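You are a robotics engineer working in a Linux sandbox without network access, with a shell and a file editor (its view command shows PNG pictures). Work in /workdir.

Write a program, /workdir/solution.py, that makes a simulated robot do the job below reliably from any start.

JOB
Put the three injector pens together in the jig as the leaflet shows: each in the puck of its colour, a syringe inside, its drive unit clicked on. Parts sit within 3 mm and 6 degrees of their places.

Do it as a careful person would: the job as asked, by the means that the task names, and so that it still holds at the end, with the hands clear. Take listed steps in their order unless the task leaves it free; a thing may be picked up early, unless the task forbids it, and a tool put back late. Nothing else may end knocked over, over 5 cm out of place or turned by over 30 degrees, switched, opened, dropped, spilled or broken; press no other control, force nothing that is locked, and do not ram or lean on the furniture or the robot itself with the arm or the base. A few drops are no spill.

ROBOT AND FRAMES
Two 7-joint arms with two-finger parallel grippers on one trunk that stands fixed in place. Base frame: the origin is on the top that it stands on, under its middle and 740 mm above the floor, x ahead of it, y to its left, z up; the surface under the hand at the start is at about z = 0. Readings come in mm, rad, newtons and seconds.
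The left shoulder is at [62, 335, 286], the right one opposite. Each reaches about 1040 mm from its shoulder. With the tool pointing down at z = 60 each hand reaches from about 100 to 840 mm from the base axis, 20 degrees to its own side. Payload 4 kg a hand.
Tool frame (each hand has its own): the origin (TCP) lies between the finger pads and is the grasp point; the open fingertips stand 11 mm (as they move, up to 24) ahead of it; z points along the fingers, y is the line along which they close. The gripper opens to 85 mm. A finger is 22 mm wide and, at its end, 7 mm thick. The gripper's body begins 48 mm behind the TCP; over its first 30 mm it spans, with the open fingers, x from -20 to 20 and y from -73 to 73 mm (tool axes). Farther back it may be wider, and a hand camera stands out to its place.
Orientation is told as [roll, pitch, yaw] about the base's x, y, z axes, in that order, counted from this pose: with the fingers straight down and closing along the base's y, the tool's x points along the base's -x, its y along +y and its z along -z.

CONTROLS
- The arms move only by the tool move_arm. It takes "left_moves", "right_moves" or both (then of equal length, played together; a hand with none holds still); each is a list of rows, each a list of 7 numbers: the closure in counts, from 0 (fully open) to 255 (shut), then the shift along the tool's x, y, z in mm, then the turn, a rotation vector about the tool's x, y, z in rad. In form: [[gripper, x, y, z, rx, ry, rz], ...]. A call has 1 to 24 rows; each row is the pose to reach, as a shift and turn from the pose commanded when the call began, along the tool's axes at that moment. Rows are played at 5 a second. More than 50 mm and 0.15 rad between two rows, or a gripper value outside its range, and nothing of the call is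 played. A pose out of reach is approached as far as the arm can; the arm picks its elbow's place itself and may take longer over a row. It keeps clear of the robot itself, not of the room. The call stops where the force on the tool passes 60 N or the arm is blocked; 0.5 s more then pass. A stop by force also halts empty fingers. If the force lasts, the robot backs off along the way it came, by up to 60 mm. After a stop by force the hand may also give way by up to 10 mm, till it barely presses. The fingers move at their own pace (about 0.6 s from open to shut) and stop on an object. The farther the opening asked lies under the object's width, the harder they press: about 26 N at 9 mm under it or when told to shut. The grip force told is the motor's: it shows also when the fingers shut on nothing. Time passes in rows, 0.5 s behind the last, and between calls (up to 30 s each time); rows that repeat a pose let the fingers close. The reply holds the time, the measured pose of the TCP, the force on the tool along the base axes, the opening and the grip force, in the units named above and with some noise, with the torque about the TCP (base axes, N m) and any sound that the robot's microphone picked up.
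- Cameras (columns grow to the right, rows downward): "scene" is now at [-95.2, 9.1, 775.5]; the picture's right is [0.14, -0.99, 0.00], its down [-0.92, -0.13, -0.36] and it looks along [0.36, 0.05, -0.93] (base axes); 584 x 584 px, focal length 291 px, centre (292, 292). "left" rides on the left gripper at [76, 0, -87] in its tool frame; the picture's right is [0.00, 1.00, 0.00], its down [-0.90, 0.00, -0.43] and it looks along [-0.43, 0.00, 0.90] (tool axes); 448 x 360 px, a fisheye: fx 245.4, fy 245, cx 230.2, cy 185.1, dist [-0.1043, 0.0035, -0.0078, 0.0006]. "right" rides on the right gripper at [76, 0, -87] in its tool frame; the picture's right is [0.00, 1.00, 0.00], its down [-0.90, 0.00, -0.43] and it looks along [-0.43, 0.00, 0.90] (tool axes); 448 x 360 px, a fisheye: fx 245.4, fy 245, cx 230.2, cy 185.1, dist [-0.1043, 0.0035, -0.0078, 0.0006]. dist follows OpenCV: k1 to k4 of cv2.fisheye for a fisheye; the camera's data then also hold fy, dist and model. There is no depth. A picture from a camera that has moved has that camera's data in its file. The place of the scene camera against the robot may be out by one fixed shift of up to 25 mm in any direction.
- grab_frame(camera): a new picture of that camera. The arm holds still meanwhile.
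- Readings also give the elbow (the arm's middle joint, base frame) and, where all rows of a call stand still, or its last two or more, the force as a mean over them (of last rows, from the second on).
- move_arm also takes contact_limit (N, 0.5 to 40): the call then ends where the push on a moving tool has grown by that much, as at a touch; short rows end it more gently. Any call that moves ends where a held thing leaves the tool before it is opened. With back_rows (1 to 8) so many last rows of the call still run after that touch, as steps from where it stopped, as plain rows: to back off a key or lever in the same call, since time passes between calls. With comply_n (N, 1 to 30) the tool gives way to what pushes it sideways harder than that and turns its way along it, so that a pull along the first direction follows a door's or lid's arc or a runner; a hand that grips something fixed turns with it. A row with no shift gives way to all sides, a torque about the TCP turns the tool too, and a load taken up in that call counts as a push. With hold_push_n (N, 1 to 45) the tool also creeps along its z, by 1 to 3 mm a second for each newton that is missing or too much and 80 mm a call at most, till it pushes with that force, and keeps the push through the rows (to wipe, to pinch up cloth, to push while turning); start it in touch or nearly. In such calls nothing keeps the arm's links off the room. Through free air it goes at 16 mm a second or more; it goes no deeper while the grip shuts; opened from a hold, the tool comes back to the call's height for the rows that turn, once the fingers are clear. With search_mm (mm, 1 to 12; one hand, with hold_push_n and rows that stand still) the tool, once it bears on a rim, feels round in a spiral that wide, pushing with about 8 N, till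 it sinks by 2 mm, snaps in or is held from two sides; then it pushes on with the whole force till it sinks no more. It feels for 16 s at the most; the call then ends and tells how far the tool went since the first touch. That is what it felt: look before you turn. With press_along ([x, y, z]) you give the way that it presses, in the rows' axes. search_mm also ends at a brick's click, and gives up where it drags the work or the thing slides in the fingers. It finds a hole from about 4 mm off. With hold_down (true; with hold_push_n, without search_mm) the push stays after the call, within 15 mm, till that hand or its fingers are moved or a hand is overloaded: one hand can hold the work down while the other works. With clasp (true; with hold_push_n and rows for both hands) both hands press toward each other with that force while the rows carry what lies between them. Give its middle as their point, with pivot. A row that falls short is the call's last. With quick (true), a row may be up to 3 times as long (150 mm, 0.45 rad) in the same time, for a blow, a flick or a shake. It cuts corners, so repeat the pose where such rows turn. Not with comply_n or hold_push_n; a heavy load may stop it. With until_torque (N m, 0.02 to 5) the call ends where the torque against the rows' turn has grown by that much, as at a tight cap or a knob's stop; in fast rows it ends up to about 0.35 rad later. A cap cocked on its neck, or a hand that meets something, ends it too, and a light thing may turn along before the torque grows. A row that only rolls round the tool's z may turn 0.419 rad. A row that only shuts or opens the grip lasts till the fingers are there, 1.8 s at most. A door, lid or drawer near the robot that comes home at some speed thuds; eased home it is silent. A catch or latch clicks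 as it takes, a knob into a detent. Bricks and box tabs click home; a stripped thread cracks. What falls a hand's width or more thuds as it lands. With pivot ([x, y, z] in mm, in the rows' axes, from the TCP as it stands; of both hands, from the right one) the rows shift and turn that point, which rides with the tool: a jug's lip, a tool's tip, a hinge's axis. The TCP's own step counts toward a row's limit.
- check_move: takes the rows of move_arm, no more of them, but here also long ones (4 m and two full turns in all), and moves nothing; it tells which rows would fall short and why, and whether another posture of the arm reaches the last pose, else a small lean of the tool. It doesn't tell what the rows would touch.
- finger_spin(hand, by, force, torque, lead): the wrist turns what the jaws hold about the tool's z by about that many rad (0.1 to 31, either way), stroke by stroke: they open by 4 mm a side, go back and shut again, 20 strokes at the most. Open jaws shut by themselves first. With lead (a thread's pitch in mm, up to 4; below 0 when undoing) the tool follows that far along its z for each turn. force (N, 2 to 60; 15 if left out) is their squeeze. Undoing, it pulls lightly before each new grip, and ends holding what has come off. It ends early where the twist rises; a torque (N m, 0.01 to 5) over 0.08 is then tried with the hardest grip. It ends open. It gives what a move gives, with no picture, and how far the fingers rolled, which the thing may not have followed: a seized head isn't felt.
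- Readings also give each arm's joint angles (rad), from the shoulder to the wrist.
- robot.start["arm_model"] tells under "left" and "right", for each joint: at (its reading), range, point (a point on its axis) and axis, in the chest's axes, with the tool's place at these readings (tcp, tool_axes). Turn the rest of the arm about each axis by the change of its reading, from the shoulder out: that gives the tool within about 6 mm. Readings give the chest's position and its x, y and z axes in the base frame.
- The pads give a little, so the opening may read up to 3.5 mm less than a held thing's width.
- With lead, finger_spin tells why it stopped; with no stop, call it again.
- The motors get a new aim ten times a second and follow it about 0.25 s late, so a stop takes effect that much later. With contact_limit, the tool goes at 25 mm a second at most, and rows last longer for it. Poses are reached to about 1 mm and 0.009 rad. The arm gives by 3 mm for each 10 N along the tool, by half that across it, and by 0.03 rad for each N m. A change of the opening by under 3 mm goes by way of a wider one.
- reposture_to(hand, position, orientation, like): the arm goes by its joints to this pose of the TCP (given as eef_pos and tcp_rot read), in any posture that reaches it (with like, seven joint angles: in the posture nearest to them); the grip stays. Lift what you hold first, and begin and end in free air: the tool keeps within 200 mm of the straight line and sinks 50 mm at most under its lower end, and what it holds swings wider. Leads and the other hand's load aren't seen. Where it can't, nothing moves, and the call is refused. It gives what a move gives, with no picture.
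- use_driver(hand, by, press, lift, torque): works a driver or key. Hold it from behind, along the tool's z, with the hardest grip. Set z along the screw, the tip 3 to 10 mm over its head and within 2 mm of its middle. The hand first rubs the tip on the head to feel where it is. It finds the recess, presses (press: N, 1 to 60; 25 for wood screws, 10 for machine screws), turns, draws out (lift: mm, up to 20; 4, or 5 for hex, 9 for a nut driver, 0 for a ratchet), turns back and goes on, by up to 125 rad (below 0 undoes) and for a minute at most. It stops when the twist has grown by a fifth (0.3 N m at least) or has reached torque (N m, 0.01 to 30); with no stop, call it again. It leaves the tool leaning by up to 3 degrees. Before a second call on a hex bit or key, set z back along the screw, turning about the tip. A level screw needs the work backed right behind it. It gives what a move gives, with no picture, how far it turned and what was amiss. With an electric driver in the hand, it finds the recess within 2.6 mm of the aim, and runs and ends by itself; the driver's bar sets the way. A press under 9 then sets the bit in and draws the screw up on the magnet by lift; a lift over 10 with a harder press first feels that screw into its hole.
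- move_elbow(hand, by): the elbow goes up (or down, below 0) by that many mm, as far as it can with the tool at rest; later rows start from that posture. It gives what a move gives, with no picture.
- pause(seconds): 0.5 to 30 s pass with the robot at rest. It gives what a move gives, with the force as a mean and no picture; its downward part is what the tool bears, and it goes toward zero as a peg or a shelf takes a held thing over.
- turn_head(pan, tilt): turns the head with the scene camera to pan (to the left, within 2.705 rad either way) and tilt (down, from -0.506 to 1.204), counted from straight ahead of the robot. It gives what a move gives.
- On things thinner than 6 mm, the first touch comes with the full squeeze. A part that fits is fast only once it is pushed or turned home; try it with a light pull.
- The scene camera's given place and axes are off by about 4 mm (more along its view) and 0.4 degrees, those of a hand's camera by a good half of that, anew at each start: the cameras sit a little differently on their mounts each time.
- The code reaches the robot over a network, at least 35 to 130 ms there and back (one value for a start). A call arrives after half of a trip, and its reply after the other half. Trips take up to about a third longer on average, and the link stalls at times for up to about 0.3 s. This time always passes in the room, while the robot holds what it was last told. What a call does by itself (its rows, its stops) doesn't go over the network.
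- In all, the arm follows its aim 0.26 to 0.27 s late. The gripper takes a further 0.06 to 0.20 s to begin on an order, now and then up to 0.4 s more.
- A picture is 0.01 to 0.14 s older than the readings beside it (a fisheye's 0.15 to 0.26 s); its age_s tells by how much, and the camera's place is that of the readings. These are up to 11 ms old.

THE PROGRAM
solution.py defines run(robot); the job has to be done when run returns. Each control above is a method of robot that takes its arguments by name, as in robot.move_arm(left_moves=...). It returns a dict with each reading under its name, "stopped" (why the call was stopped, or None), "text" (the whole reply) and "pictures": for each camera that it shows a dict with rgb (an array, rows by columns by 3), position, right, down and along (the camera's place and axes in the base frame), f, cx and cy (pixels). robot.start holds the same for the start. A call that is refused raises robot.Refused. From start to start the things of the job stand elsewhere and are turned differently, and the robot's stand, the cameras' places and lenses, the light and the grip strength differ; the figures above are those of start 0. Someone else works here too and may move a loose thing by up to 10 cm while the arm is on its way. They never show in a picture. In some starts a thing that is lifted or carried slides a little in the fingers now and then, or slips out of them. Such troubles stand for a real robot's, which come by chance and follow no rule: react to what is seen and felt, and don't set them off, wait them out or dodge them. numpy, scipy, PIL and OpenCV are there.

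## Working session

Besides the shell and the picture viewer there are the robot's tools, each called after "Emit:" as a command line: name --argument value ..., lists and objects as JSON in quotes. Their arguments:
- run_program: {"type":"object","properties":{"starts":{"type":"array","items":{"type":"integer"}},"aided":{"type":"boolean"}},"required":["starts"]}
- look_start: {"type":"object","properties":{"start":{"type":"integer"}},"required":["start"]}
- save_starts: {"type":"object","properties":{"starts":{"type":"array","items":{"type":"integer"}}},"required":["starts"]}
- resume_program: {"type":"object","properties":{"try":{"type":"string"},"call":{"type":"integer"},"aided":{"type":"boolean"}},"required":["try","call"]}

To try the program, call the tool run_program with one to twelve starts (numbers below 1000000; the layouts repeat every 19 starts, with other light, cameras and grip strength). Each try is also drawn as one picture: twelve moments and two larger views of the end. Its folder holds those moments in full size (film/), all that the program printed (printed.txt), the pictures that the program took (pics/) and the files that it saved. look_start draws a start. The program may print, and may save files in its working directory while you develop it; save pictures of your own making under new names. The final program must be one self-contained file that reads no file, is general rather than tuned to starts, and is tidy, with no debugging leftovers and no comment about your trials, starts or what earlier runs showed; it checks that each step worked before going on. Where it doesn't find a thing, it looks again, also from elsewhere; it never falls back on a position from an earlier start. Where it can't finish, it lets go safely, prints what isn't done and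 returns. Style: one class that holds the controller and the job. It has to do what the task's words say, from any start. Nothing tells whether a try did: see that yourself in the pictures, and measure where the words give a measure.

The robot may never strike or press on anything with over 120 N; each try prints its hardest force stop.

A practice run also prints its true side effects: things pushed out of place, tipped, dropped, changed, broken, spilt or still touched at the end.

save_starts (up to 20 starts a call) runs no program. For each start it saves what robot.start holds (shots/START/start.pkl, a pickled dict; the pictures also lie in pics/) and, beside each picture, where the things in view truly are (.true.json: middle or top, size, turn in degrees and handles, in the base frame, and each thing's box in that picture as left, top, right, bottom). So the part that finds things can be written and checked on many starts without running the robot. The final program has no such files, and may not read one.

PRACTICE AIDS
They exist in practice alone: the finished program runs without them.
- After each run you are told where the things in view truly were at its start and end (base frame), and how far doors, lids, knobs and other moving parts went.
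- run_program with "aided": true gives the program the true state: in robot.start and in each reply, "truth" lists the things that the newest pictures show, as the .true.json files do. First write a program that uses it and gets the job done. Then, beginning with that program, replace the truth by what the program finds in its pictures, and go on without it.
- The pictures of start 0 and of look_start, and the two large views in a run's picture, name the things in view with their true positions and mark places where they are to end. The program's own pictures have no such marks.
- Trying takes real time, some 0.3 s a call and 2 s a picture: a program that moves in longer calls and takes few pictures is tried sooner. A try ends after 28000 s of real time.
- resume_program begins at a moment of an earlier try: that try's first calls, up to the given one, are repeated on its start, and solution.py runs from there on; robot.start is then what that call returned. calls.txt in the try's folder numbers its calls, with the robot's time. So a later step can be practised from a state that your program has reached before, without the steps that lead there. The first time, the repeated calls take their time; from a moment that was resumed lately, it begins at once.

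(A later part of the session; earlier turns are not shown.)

Emit:
run_program --starts '[266,267,268,269,270,271,272,273,274,275]' --aided false

```text
start 266: the program ran to its end; ended at 522 s after 299 calls; force stops 0; side effects: none; picture: runs/042_start266/film.png
truly, at the start (base frame, mm): orange pen shell middle [286.0, 232.0, 57.0], turned 111.0 degrees; filled pen syringe middle [326.0, 322.0, 52.0], turned 111.0 degrees; teal pen shell middle [221.0, 206.0, 57.0], turned 111.0 degrees; filled pen syringe middle [261.0, 297.0, 52.0], turned 111.0 degrees; purple pen shell middle [352.0, 257.0, 57.0], turned 111.0 degrees; filled pen syringe middle [196.0, 271.0, 52.0], turned 111.0 degrees; orange drive unit middle [151.0, -21.0, 37.0], turned 106.0 degrees; teal drive unit middle [251.0, -147.0, 37.0], turned 139.0 degrees; purple drive unit middle [302.0, -98.0, 47.0], turned 151.0 degrees; leaflet middle [530.0, -5.0, 133.0], turned -92.0 degrees; shell board middle [274.0, 264.0, 24.0], turned -69.0 degrees; drive unit board middle [300.0, -230.0, 12.0], turned -90.0 degrees
truly, at the end (base frame, mm): orange pen shell middle [270.0, 85.0, 55.0], turned 72.0 degrees; teal pen shell middle [270.0, 0.0, 55.0], turned 81.0 degrees; purple pen shell middle [270.0, -85.0, 55.0], turned 150.0 degrees; filled pen syringe middle [271.0, 85.0, 62.0], turned 78.0 degrees; orange drive unit middle [270.0, 85.0, 125.0], turned 76.0 degrees; teal drive unit middle [270.0, 0.0, 125.0], turned 139.0 degrees; purple drive unit middle [270.0, -85.0, 125.0], turned 152.0 degrees; spacer sleeve middle [260.0, -795.0, 35.0], turned 90.0 degrees; test vial middle [240.0, 803.0, 39.0], turned 90.0 degrees; spacer sleeve middle [205.0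, -795.0, 35.0], turned 90.0 degrees; test vial middle [305.0, 865.0, 39.0], turned 90.0 degrees; spacer sleeve middle [260.0, -855.0, 35.0], turned 90.0 degrees; test vial middle [240.0, 865.0, 39.0], turned 90.0 degrees; spacer sleeve middle [205.0, -855.0, 35.0], turned 90.0 degrees; spacer board middle [150.0, -825.0, 16.0], turned -90.0 degrees; shell board middle [274.0, 264.0, 24.0], turned -69.0 degrees
All three pens are assembled.

start 267: the program ran to its end; ended at 504 s after 292 calls; force stops 0; side effects: none; picture: runs/042_start267/film.png
truly, at the start (base frame, mm): orange pen shell middle [315.0, 181.0, 57.0], turned 118.0 degrees; filled pen syringe middle [344.0, 276.0, 52.0], turned 118.0 degrees; teal pen shell middle [253.0, 148.0, 57.0], turned 118.0 degrees; filled pen syringe middle [282.0, 243.0, 52.0], turned 118.0 degrees; purple pen shell middle [376.0, 214.0, 57.0], turned 118.0 degrees; filled pen syringe middle [220.0, 210.0, 52.0], turned 118.0 degrees; orange drive unit middle [484.0, -145.0, 37.0], turned -103.0 degrees; teal drive unit middle [375.0, -91.0, 47.0], turned 9.0 degrees; purple drive unit middle [303.0, -204.0, 37.0], turned -111.0 degrees; leaflet middle [627.0, -55.0, 133.0], turned -88.0 degrees; drive unit board middle [400.0, -280.0, 12.0], turned -90.0 degrees; shell board middle [298.0, 212.0, 24.0], turned -62.0 degrees
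truly, at the end (base frame, mm): orange pen shell middle [370.0, 36.0, 55.0], turned 87.0 degrees; teal pen shell middle [370.0, -50.0, 55.0], turned 100.0 degrees; purple pen shell middle [370.0, -134.0, 55.0], turned 68.0 degrees; orange drive unit middle [370.0, 36.0, 125.0], turned -63.0 degrees; teal drive unit middle [370.0, -50.0, 125.0], turned -22.0 degrees; purple drive unit middle [370.0, -134.0, 125.0], turned -92.0 degrees; spacer sleeve middle [360.0, -845.0, 35.0], turned 90.0 degrees; spacer sleeve middle [305.0, -845.0, 35.0], turned 90.0 degrees; spacer sleeve middle [360.0, -905.0, 35.0], turned 90.0 degrees; spacer sleeve middle [305.0, -905.0, 35.0], turned 90.0 degrees; drive unit board middle [400.0, -280.0, 12.0], turned -90.0 degrees; spacer board middle [250.0, -875.0, 16.0], turned -90.0 degrees
All three pens are assembled.

start 268: the program ran to its end; ended at 435 s after 260 calls; force stops 0; side effects: none; picture: runs/042_start268/film.png
truly, at the start (base frame, mm): orange pen shell middle [307.0, 147.0, 57.0], turned 59.0 degrees; filled pen syringe middle [403.0, 172.0, 52.0], turned 59.0 degrees; teal pen shell middle [246.0, 183.0, 57.0], turned 59.0 degrees; filled pen syringe middle [342.0, 208.0, 52.0], turned 59.0 degrees; purple pen shell middle [367.0, 112.0, 57.0], turned 59.0 degrees; filled pen syringe middle [282.0, 243.0, 52.0], turned 59.0 degrees; orange drive unit middle [228.0, -122.0, 37.0], turned 8.0 degrees; teal drive unit middle [405.0, -147.0, 37.0], turned -5.0 degrees; purple drive unit middle [388.0, -232.0, 37.0], turned -154.0 degrees; leaflet middle [575.0, -108.0, 133.0], turned -89.0 degrees; shell board middle [324.0, 177.0, 24.0], turned -121.0 degrees; drive unit board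 middle [350.0, -330.0, 12.0], turned -90.0 degrees
truly, at the end (base frame, mm): orange pen shell middle [320.0, -15.0, 55.0], turned 40.0 degrees; teal pen shell middle [320.0, -100.0, 55.0], turned 28.0 degrees; purple pen shell middle [320.0, -185.0, 55.0], turned 29.0 degrees; orange drive unit middle [320.0, -15.0, 125.0], turned 28.0 degrees; teal drive unit middle [320.0, -100.0, 125.0], turned -5.0 degrees; purple drive unit middle [320.0, -185.0, 125.0], turned -155.0 degrees; test vial middle [355.0, 703.0, 39.0], turned 90.0 degrees; test vial middle [420.0, 703.0, 39.0], turned 90.0 degrees; test vial middle [290.0, 703.0, 39.0], turned 90.0 degrees; test vial middle [420.0, 765.0, 39.0], turned 90.0 degrees; drive unit board middle [350.0, -330.0, 12.0], turned -90.0 degrees; spacer sleeve middle [310.0, -895.0, 35.0], turned 90.0 degrees; spacer sleeve middle [255.0, -895.0, 35.0], turned 90.0 degrees
All three pens are assembled.

start 269: the program ran to its end; ended at 604 s after 336 calls; force stops 0; side effects: none; picture: runs/042_start269/film.png
truly, at the start (base frame, mm): orange pen shell middle [299.0, 253.0, 57.0], turned 81.0 degrees; filled pen syringe middle [379.0, 311.0, 52.0], turned 81.0 degrees; teal pen shell middle [230.0, 263.0, 57.0], turned 81.0 degrees; filled pen syringe middle [310.0, 322.0, 52.0], turned 81.0 degrees; purple pen shell middle [369.0, 242.0, 57.0], turned 81.0 degrees; filled pen syringe middle [241.0, 332.0, 52.0], turned 81.0 degrees; orange drive unit middle [417.0, -321.0, 10.0], turned -160.0 degrees; teal drive unit middle [337.0, 55.0, 47.0], turned 22.0 degrees; purple drive unit middle [242.0, 84.0, 37.0], turned -74.0 degrees; leaflet middle [580.0, -36.0, 133.0], turned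 -90.0 degrees; drive unit board middle [309.0, -237.0, 12.0], turned -93.0 degrees; shell board middle [305.0, 287.0, 24.0], turned -99.0 degrees
truly, at the end (base frame, mm): orange pen shell middle [320.0, 85.0, 55.0], turned 70.0 degrees; teal pen shell middle [320.0, 0.0, 55.0], turned 52.0 degrees; purple pen shell middle [320.0, -85.0, 55.0], turned 80.0 degrees; orange drive unit middle [320.0, 85.0, 125.0], turned 150.0 degrees; teal drive unit middle [320.0, 0.0, 125.0], turned 1.0 degrees; purple drive unit middle [320.0, -85.0, 125.0], turned -44.0 degrees; test vial middle [355.0, 803.0, 39.0], turned 90.0 degrees; test vial middle [420.0, 803.0, 39.0], turned 90.0 degrees; spacer sleeve middle [310.0, -795.0, 35.0], turned 90.0 degrees; test vial middle [290.0, 803.0, 39.0], turned 90.0 degrees; spacer sleeve middle [255.0, -795.0, 35.0], turned 90.0 degrees; spacer sleeve middle [310.0, -855.0, 35.0], turned 90.0 degrees; test vial middle [420.0, 865.0, 39.0], turned 90.0 degrees; spacer sleeve middle [255.0, -855.0, 35.0], turned 90.0 degrees; spacer board middle [200.0, -825.0, 16.0], turned -90.0 degrees; shell board middle [305.0, 287.0, 24.0], turned -99.0 degrees
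All three pens are assembled.

start 270: the program ran to its end; ended at 518 s after 297 calls; force stops 0; side effects: none; picture: runs/042_start270/film.png
truly, at the start (base frame, mm): orange pen shell middle [260.0, 183.0, 57.0], turned 117.0 degrees; filled pen syringe middle [290.0, 277.0, 52.0], turned 117.0 degrees; teal pen shell middle [198.0, 151.0, 57.0], turned 117.0 degrees; filled pen syringe middle [228.0, 245.0, 52.0], turned 117.0 degrees; purple pen shell middle [322.0, 215.0, 57.0], turned 117.0 degrees; filled pen syringe middle [166.0, 213.0, 52.0], turned 117.0 degrees; orange drive unit middle [308.0, -49.0, 47.0], turned -44.0 degrees; teal drive unit middle [239.0, 26.0, 37.0], turned 97.0 degrees; purple drive unit middle [271.0, -240.0, 49.0], turned -125.0 degrees; leaflet middle [485.0, 138.0, 133.0], turned -90.0 degrees; drive unit board middle [238.0, -254.0, 12.0], turned -119.0 degrees; shell board middle [244.0, 214.0, 24.0], turned -63.0 degrees
truly, at the end (base frame, mm): orange pen shell middle [320.0, 85.0, 55.0], turned 70.0 degrees; teal pen shell middle [320.0, 0.0, 55.0], turned 88.0 degrees; purple pen shell middle [320.0, -85.0, 55.0], turned 91.0 degrees; orange drive unit middle [320.0, 85.0, 125.0], turned -94.0 degrees; teal drive unit middle [320.0, 0.0, 125.0], turned 67.0 degrees; purple drive unit middle [320.0, -85.0, 125.0], turned -105.0 degrees; test vial middle [355.0, 803.0, 39.0], turned 90.0 degrees; spacer sleeve middle [310.0, -795.0, 35.0], turned 90.0 degrees; test vial middle [420.0, 803.0, 39.0], turned 90.0 degrees; test vial middle [290.0, 803.0, 39.0], turned 90.0 degrees; spacer sleeve middle [255.0, -795.0, 35.0], turned 90.0 degrees; spacer sleeve middle [310.0, -855.0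, 35.0], turned 90.0 degrees; test vial middle [420.0, 865.0, 39.0], turned 90.0 degrees; spacer sleeve middle [255.0, -855.0, 35.0], turned 90.0 degrees; spacer board middle [200.0, -825.0, 16.0], turned -90.0 degrees
All three pens are assembled.

start 271: the program ran to its end; ended at 485 s after 289 calls; force stops 0; side effects: none; picture: runs/042_start271/film.png
truly, at the start (base frame, mm): orange pen shell middle [237.0, 208.0, 57.0], turned 97.0 degrees; filled pen syringe middle [298.0, 286.0, 52.0], turned 97.0 degrees; teal pen shell middle [168.0, 200.0, 57.0], turned 97.0 degrees; filled pen syringe middle [229.0, 277.0, 52.0], turned 97.0 degrees; purple pen shell middle [307.0, 216.0, 57.0], turned 97.0 degrees; filled pen syringe middle [159.0, 269.0, 52.0], turned 97.0 degrees; orange drive unit middle [304.0, -180.0, 49.0], turned -132.0 degrees; teal drive unit middle [307.0, -96.0, 37.0], turned -50.0 degrees; purple drive unit middle [350.0, -4.0, 37.0], turned -180.0 degrees; leaflet middle [484.0, 0.0, 133.0], turned -90.0 degrees; drive unit board middle [219.0, -196.0, 12.0], turned -90.0 degrees; shell board middle [233.0, 243.0, 24.0], turned -83.0 degrees
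truly, at the end (base frame, mm): orange pen shell middle [220.0, 85.0, 55.0], turned 76.0 degrees; filled pen syringe middle [220.0, -85.0, 62.0], turned 150.0 degrees; teal pen shell middle [220.0, 0.0, 55.0], turned 68.0 degrees; filled pen syringe middle [220.0, 0.0, 62.0], turned 71.0 degrees; purple pen shell middle [220.0, -85.0, 55.0], turned 121.0 degrees; filled pen syringe middle [220.0, 85.0, 62.0], turned 78.0 degrees; orange drive unit middle [219.0, 85.0, 125.0], turned -106.0 degrees; teal drive unit middle [220.0, 0.0, 125.0], turned -47.0 degrees; purple drive unit middle [220.0, -85.0, 125.0], turned 180.0 degrees; test vial middle [255.0, 803.0, 39.0], turned 90.0 degrees; spacer sleeve middle [210.0, -795.0, 35.0], turned 90.0 degrees; test vial middle [190.0, 803.0, 39.0], turned 90.0 degrees; test vial middle [255.0, 865.0, 39.0], turned 90.0 degrees; spacer sleeve middle [155.0, -795.0, 35.0], turned 90.0 degrees; spacer sleeve middle [210.0, -855.0, 35.0], turned 90.0 degrees; test vial middle [190.0, 865.0, 39.0], turned 90.0 degrees
All three pens are assembled.

start 272: the program ran to its end; ended at 484 s after 285 calls; force stops 0; side effects: none; picture: runs/042_start272/film.png
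truly, at the start (base frame, mm): orange pen shell middle [279.0, 253.0, 57.0], turned 86.0 degrees; filled pen syringe middle [355.0, 317.0, 52.0], turned 86.0 degrees; teal pen shell middle [210.0, 258.0, 57.0], turned 86.0 degrees; filled pen syringe middle [285.0, 322.0, 52.0], turned 86.0 degrees; purple pen shell middle [349.0, 247.0, 57.0], turned 86.0 degrees; filled pen syringe middle [215.0, 328.0, 52.0], turned 86.0 degrees; orange drive unit middle [293.0, -251.0, 49.0], turned -131.0 degrees; teal drive unit middle [351.0, -248.0, 37.0], turned 115.0 degrees; purple drive unit middle [344.0, 16.0, 37.0], turned 130.0 degrees; leaflet middle [519.0, 100.0, 133.0], turned -86.0 degrees; shell board middle [282.0, 287.0, 24.0], turned -94.0 degrees; drive unit board middle [209.0, -220.0, 12.0], turned -103.0 degrees
truly, at the end (base frame, mm): orange pen shell middle [270.0, 135.0, 55.0], turned 55.0 degrees; teal pen shell middle [270.0, 50.0, 55.0], turned 44.0 degrees; purple pen shell middle [270.0, -35.0, 55.0], turned 34.0 degrees; orange drive unit middle [270.0, 135.0, 125.0], turned -110.0 degrees; teal drive unit middle [270.0, 50.0, 125.0], turned 125.0 degrees; purple drive unit middle [270.0, -35.0, 125.0], turned 118.0 degrees; spacer sleeve middle [260.0, -745.0, 35.0], turned 90.0 degrees; spacer sleeve middle [205.0, -745.0, 35.0], turned 90.0 degrees; spacer sleeve middle [260.0, -805.0, 35.0], turned 90.0 degrees; test vial middle [370.0, 853.0, 39.0], turned 90.0 degrees; test vial middle [305.0, 853.0, 39.0], turned 90.0 degrees; spacer sleeve middle [205.0, -805.0, 35.0], turned 90.0 degrees; test vial middle [240.0, 853.0, 39.0], turned 90.0 degrees; spacer board middle [150.0, -775.0, 16.0], turned -90.0 degrees; test vial middle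 [370.0, 915.0, 39.0], turned 90.0 degrees; test vial middle [305.0, 915.0, 39.0], turned 90.0 degrees
All three pens are assembled.

start 273: the program ran to its end; ended at 551 s after 317 calls; force stops 0; side effects: none; picture: runs/042_start273/film.png
truly, at the start (base frame, mm): orange pen shell middle [284.0, 234.0, 57.0], turned 112.0 degrees; filled pen syringe middle [322.0, 326.0, 52.0], turned 112.0 degrees; teal pen shell middle [219.0, 208.0, 57.0], turned 112.0 degrees; filled pen syringe middle [257.0, 299.0, 52.0], turned 112.0 degrees; purple pen shell middle [348.0, 261.0, 57.0], turned 112.0 degrees; filled pen syringe middle [192.0, 272.0, 52.0], turned 112.0 degrees; orange drive unit middle [426.0, -234.0, 49.0], turned 175.0 degrees; teal drive unit middle [497.0, 150.0, 37.0], turned 24.0 degrees; purple drive unit middle [317.0, -114.0, 16.0], turned -152.0 degrees; drive unit board middle [376.0, -196.0, 12.0], turned -96.0 degrees; leaflet middle [626.0, 64.0, 133.0], turned -90.0 degrees; shell board middle [270.0, 267.0, 24.0], turned -68.0 degrees
truly, at the end (base frame, mm): orange pen shell middle [370.0, 136.0, 55.0], turned 94.0 degrees; teal pen shell middle [370.0, 50.0, 55.0], turned 82.0 degrees; filled pen syringe middle [369.0, 50.0, 62.0], turned 67.0 degrees; purple pen shell middle [370.0, -35.0, 55.0], turned 112.0 degrees; filled pen syringe middle [370.0, 136.0, 62.0], turned 77.0 degrees; orange drive unit middle [370.0, 136.0, 125.0], turned -145.0 degrees; teal drive unit middle [370.0, 50.0, 125.0], turned 23.0 degrees; purple drive unit middle [370.0, -35.0, 125.0], turned -173.0 degrees; spacer sleeve middle [360.0, -745.0, 35.0], turned 90.0 degrees; spacer sleeve middle [305.0, -745.0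, 35.0], turned 90.0 degrees; spacer sleeve middle [360.0, -805.0, 35.0], turned 90.0 degrees; spacer sleeve middle [305.0, -805.0, 35.0], turned 90.0 degrees; spacer board middle [250.0, -775.0, 16.0], turned -90.0 degrees; test vial middle [405.0, 853.0, 39.0], turned 90.0 degrees; test vial middle [340.0, 853.0, 39.0], turned 90.0 degrees; test vial middle [470.0, 853.0, 39.0], turned 90.0 degrees
All three pens are assembled.

start 274: the program ran to its end; ended at 574 s after 323 calls; force stops 0; side effects: none; picture: runs/042_start274/film.png
truly, at the start (base frame, mm): orange pen shell middle [303.0, 218.0, 57.0], turned 120.0 degrees; filled pen syringe middle [328.0, 313.0, 52.0], turned 120.0 degrees; teal pen shell middle [242.0, 183.0, 57.0], turned 120.0 degrees; filled pen syringe middle [268.0, 279.0, 52.0], turned 120.0 degrees; purple pen shell middle [363.0, 253.0, 57.0], turned 120.0 degrees; filled pen syringe middle [207.0, 244.0, 52.0], turned 120.0 degrees; orange drive unit middle [265.0, -216.0, 37.0], turned 52.0 degrees; teal drive unit middle [402.0, 54.0, 37.0], turned 76.0 degrees; purple drive unit middle [323.0, -254.0, 10.0], turned -8.0 degrees; leaflet middle [529.0, -50.0, 133.0], turned -90.0 degrees; shell board middle [285.0, 248.0, 24.0], turned -60.0 degrees; drive unit board middle [288.0, -327.0, 12.0], turned -98.0 degrees
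truly, at the end (base frame, mm): orange pen shell middle [270.0, 35.0, 55.0], turned 70.0 degrees; teal pen shell middle [270.0, -50.0, 55.0], turned 89.0 degrees; purple pen shell middle [270.0, -135.0, 55.0], turned 51.0 degrees; orange drive unit middle [270.0, 35.0, 125.0], turned 73.0 degrees; teal drive unit middle [270.0, -50.0, 125.0], turned 56.0 degrees; purple drive unit middle [270.0, -135.0, 125.0], turned 100.0 degrees; test vial middle [370.0, 753.0, 39.0], turned 90.0 degrees; spacer sleeve middle [260.0, -845.0, 35.0], turned 90.0 degrees; drive unit board middle [288.0, -327.0, 12.0], turned -98.0 degrees; spacer sleeve middle [205.0, -845.0, 35.0], turned 90.0 degrees; spacer sleeve middle [260.0, -905.0, 35.0], turned 90.0 degrees; spacer sleeve middle [205.0, -905.0, 35.0], turned 90.0 degrees
All three pens are assembled.

start 275: the program ran to its end; ended at 631 s after 356 calls; force stops 0; side effects: none; picture: runs/042_start275/film.png
truly, at the start (base frame, mm): orange pen shell middle [329.0, 243.0, 57.0], turned 120.0 degrees; filled pen syringe middle [356.0, 339.0, 52.0], turned 120.0 degrees; teal pen shell middle [269.0, 209.0, 57.0], turned 120.0 degrees; filled pen syringe middle [295.0, 304.0, 52.0], turned 120.0 degrees; purple pen shell middle [390.0, 278.0, 57.0], turned 120.0 degrees; filled pen syringe middle [234.0, 270.0, 52.0], turned 120.0 degrees; orange drive unit middle [397.0, -91.0, 10.0], turned -89.0 degrees; teal drive unit middle [251.0, -61.0, 37.0], turned 157.0 degrees; purple drive unit middle [248.0, -309.0, 37.0], turned -31.0 degrees; leaflet middle [577.0, 72.0, 133.0], turned -87.0 degrees; drive unit board middle [350.0, -230.0, 12.0], turned -90.0 degrees; shell board middle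 [312.0, 274.0, 24.0], turned -60.0 degrees
truly, at the end (base frame, mm): orange pen shell middle [320.0, 85.0, 55.0], turned 61.0 degrees; teal pen shell middle [320.0, 0.0, 55.0], turned 89.0 degrees; purple pen shell middle [320.0, -85.0, 55.0], turned 50.0 degrees; orange drive unit middle [320.0, 85.0, 125.0], turned 59.0 degrees; teal drive unit middle [320.0, 0.0, 125.0], turned 176.0 degrees; purple drive unit middle [320.0, -85.0, 125.0], turned -10.0 degrees; test vial middle [355.0, 803.0, 39.0], turned 90.0 degrees; test vial middle [420.0, 803.0, 39.0], turned 90.0 degrees; spacer sleeve middle [310.0, -795.0, 35.0], turned 90.0 degrees; test vial middle [290.0, 803.0, 39.0], turned 90.0 degrees; spacer sleeve middle [255.0, -795.0, 35.0], turned 90.0 degrees; spacer sleeve middle [310.0, -855.0, 35.0], turned 90.0 degrees; test vial middle [420.0, 865.0, 39.0], turned 90.0 degrees; spacer sleeve middle [255.0, -855.0, 35.0], turned 90.0 degrees; spacer board middle [200.0, -825.0, 16.0], turned -90.0 degrees; shell board middle [312.0, 275.0, 24.0], turned -60.0 degrees
All three pens are assembled.
```

```bash
cd /workdir; cat dev/ver.py; python dev/ver.py 042 266:270:0 267:370:-50 268:320:-100 269:320:0 270:320:0; cp /tmp/a.png /tmp/a1.png; python dev/ver.py 042 271:220:0 272:270:50 273:370:50 274:270:-50 275:320:0; cp /tmp/a.png /tmp/a2.png; ls -la /tmp/a1.png /tmp/a2.png solution.py
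```

```text
"""ver.py RUN start:x:y ...  -> /tmp/a.png : per pen, the neck just before the drive goes on and the finished pen"""
import sys, glob, json, cv2, numpy as np
def proj(c,P):
    q=(P-np.array(c['position']))@np.array([c['right'],c['down'],c['along']]).T
    r=np.hypot(q[...,0],q[...,1])+1e-9; a=np.arctan2(r,q[...,2]); b=a*np.polyval([*c['dist'][::-1],1],a*a)
    return np.float32(np.stack([q[...,0]/r*b*c['f']+c['cx'],q[...,1]/r*b*c['fy']+c['cy']],-1))
def crop(f,c,P,hx,hy,s):
    z=P-np.array(c['position']); z/=np.linalg.norm(z); ex=np.cross(z,[0,0,1.]); ex/=np.linalg.norm(ex); ey=np.cross(z,ex)
    gx=np.arange(-hx,hx,1/s); gy=np.arange(-hy,hy,1/s)
    im=cv2.remap(cv2.imread(f),proj(c,P+gx[None,:,None]*ex+gy[:,None,None]*ey),None,cv2.INTER_CUBIC)
    return im
run=sys.argv[1]; rows=[]
for a in sys.argv[2:]:
    st,x,y=a.split(':'); x,y=float(x),float(y)
    F=[f for f in sorted(glob.glob(f'/workdir/runs/{run}_start{st}/pics/*.png'),key=lambda f:int(f.split('/')[-1].split('_')[0])) if 'scene' not in f]
    C=[json.load(open(f[:-3]+'json')) for f in F]; row=[]
    for dy in (85,0,-85):
        P=np.array([x,y+dy,100.]); cand=[]
        for i,(f,c) in enumerate(zip(F,C)):
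            d=P-np.array(c['position']); D=np.linalg.norm(d); ang=np.arccos(d@c['along']/D)
            if abs(D-180)<8 and 0.12<ang<0.24: cand.append(i)
        tiles=[crop(F[i],C[i],P-[0,0,12],22,32,2.5) for i in cand[-1:]] or [np.zeros((160,110,3),np.uint8)]
        # finished pen: last review views, most side-on
        Q=np.array([x,y+dy,70.]); best=[]
        for i in range(len(F)-4,len(F)):
            d=Q-np.array(C[i]['position']); D=np.linalg.norm(d); p=proj(C[i],Q)
            if 40<p[0]<410 and 20<p[1]<215: best.append((d[2]/D,i))
        for _,i in sorted(best,reverse=True)[:2]: tiles.append(crop(F[i],C[i],Q+[0,0,15],30,53.33,1.5)[:160])
        while len(tiles)<3: tiles.append(np.zeros((160,90,3),np.uint8))
        row+=tiles
    im=np.hstack(row); cv2.putText(im,st,(2,14),0,.5,(0,255,255)); rows.append(im)
cv2.imwrite('/tmp/a.png',np.vstack(rows))
-rw-r--r-- 1 agent agent 1034084 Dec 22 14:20 /tmp/a1.png
-rw-r--r-- 1 agent agent 1022670 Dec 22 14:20 /tmp/a2.png
-rw-r--r-- 1 agent agent   90856 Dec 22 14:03 solution.py/workdir/dev/ver.py:20: RuntimeWarning: invalid value encountered in arccos
  d=P-np.array(c['position']); D=np.linalg.norm(d); ang=np.arccos(d@c['along']/D)
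/workdir/dev/ver.py:20: RuntimeWarning: invalid value encountered in arccos
  d=P-np.array(c['position']); D=np.linalg.norm(d); ang=np.arccos(d@c['along']/D)
```

View /tmp/a1.png

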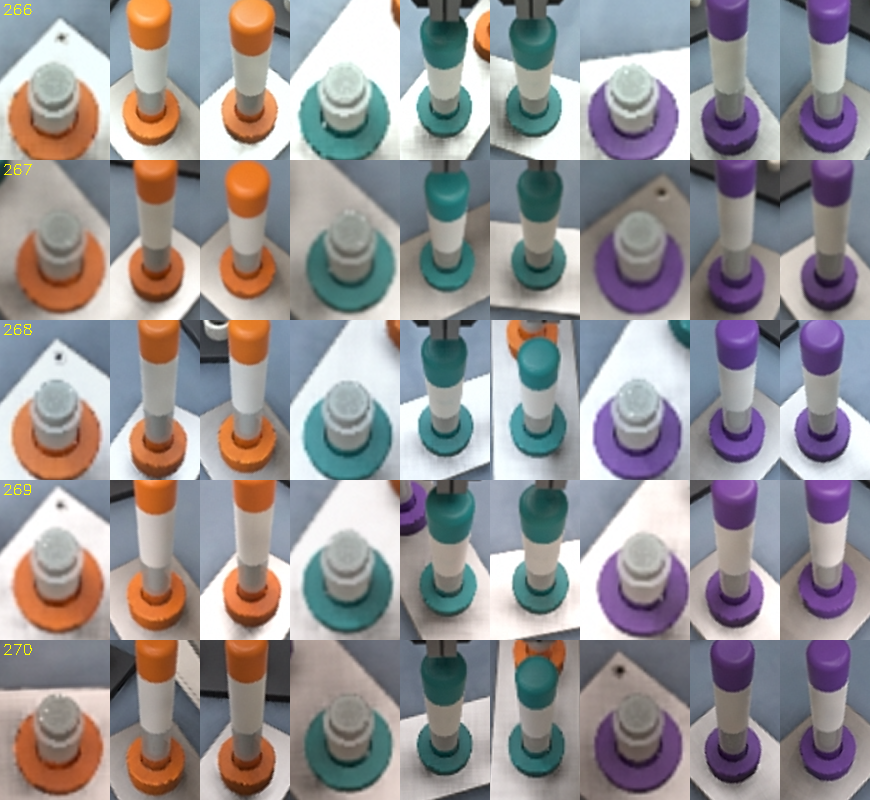

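View /tmp/a2.png

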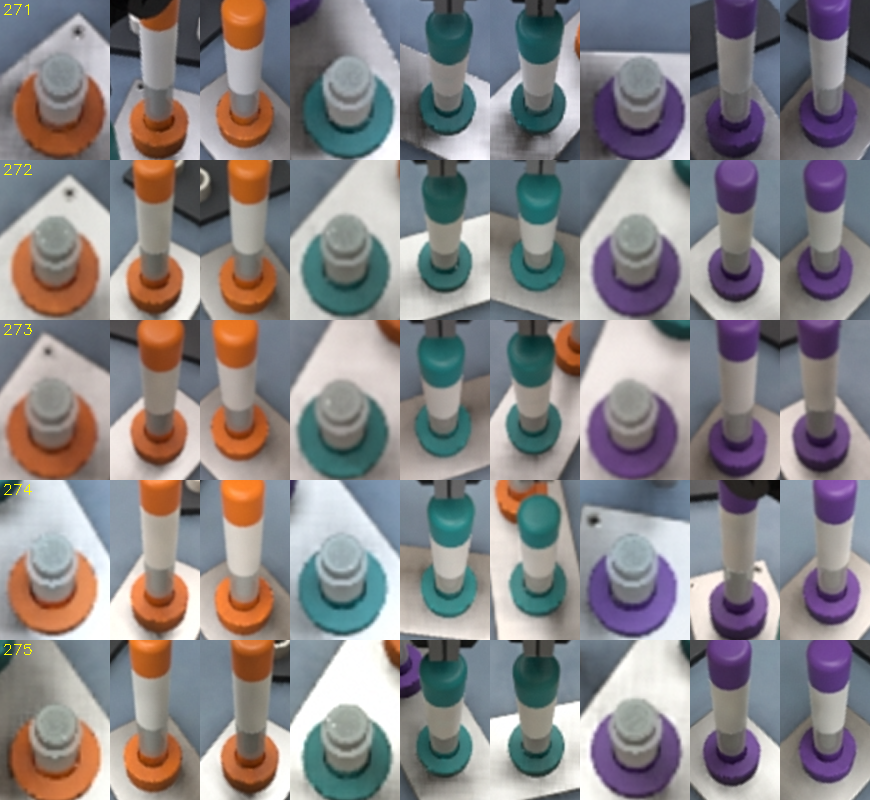

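```bash
cd /workdir; ls -la --time-style=full-iso solution.py; ls -d --time-style=full-iso -l runs/042_*; ls runs/042_start266; python - <<'E'
import ast
s=open('solution.py').read(); t=ast.parse(s)
print([ (type(n).__name__, n.name) for n in t.body if isinstance(n,(ast.ClassDef,ast.FunctionDef))])
print([ast.unparse(n) for n in ast.walk(t) if isinstance(n,(ast.Import,ast.ImportFrom))])
E
grep -nE "truth|[^_.a-z]open\(|imread|imwrite|pickle|np\.load|np\.save|TODO|debug" solution.py; for d in runs/042_*; do echo "$d: $(tail -n 2 $d/printed.txt | tr '\n' '|')"; done
```

```text
-rw-r--r-- 1 agent agent 90856 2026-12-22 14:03:55.458798499 +0000 solution.py
drwxr-xr-x 4 agent agent 4096 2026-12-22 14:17:22.510633976 +0000 runs/042_start266
drwxr-xr-x 4 agent agent 4096 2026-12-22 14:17:30.342633624 +0000 runs/042_start267
drwxr-xr-x 4 agent agent 4096 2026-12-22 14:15:40.526638556 +0000 runs/042_start268
drwxr-xr-x 4 agent agent 4096 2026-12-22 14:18:54.238629857 +0000 runs/042_start269
drwxr-xr-x 4 agent agent 4096 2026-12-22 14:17:32.970633506 +0000 runs/042_start270
drwxr-xr-x 4 agent agent 4096 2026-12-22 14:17:20.654634059 +0000 runs/042_start271
drwxr-xr-x 4 agent agent 4096 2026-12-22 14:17:30.174633632 +0000 runs/042_start272
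drwxr-xr-x 4 agent agent 4096 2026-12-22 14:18:08.714631901 +0000 runs/042_start273
drwxr-xr-x 4 agent agent 4096 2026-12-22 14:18:49.122630086 +0000 runs/042_start274
drwxr-xr-x 4 agent agent 4096 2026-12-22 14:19:52.038627261 +0000 runs/042_start275
calls.txt
film
film.png
pics
printed.txt
solution.py
[('FunctionDef', 'norm'), ('FunctionDef', 'unit'), ('FunctionDef', 'turn'), ('FunctionDef', 'rotvec'), ('FunctionDef', 'swing'), ('FunctionDef', 'level'), ('FunctionDef', 'pairings'), ('FunctionDef', 'paced'), ('FunctionDef', 'frame'), ('FunctionDef', 'tool'), ('FunctionDef', 'bearing'), ('FunctionDef', 'changed'), ('FunctionDef', 'upright'), ('FunctionDef', 'seated'), ('FunctionDef', 'middle'), ('FunctionDef', 'overlap'), ('FunctionDef', 'spacing'), ('FunctionDef', 'reversed_part'), ('FunctionDef', 'carried'), ('FunctionDef', 'in_tool'), ('FunctionDef', 'fingertip'), ('FunctionDef', 'hand_spheres'), ('FunctionDef', 'joints'), ('FunctionDef', 'outline'), ('FunctionDef', 'project'), ('FunctionDef', 'sample'), ('FunctionDef', 'tones'), ('FunctionDef', 'warmth'), ('FunctionDef', 'likeness'), ('ClassDef', 'PenAssembler'), ('FunctionDef', 'run')]
['from itertools import product', 'from types import SimpleNamespace as Record', 'import cv2', 'import numpy as np', 'from scipy.interpolate import interp1d', 'from scipy.optimize import least_squares', 'from scipy.spatial.transform import Rotation, Slerp']
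runs/042_start266: All three pens are assembled.|
runs/042_start267: All three pens are assembled.|
runs/042_start268: All three pens are assembled.|
runs/042_start269: All three pens are assembled.|
runs/042_start270: All three pens are assembled.|
runs/042_start271: All three pens are assembled.|
runs/042_start272: All three pens are assembled.|
runs/042_start273: All three pens are assembled.|
runs/042_start274: All three pens are assembled.|
runs/042_start275: All three pens are assembled.|
```

```bash
cd /workdir; md5sum solution.py runs/042_*/solution.py | awk '{print $1}' | sort | uniq -c
```

```text
     11 d12c688db303f08559c12c9ee5340052
```

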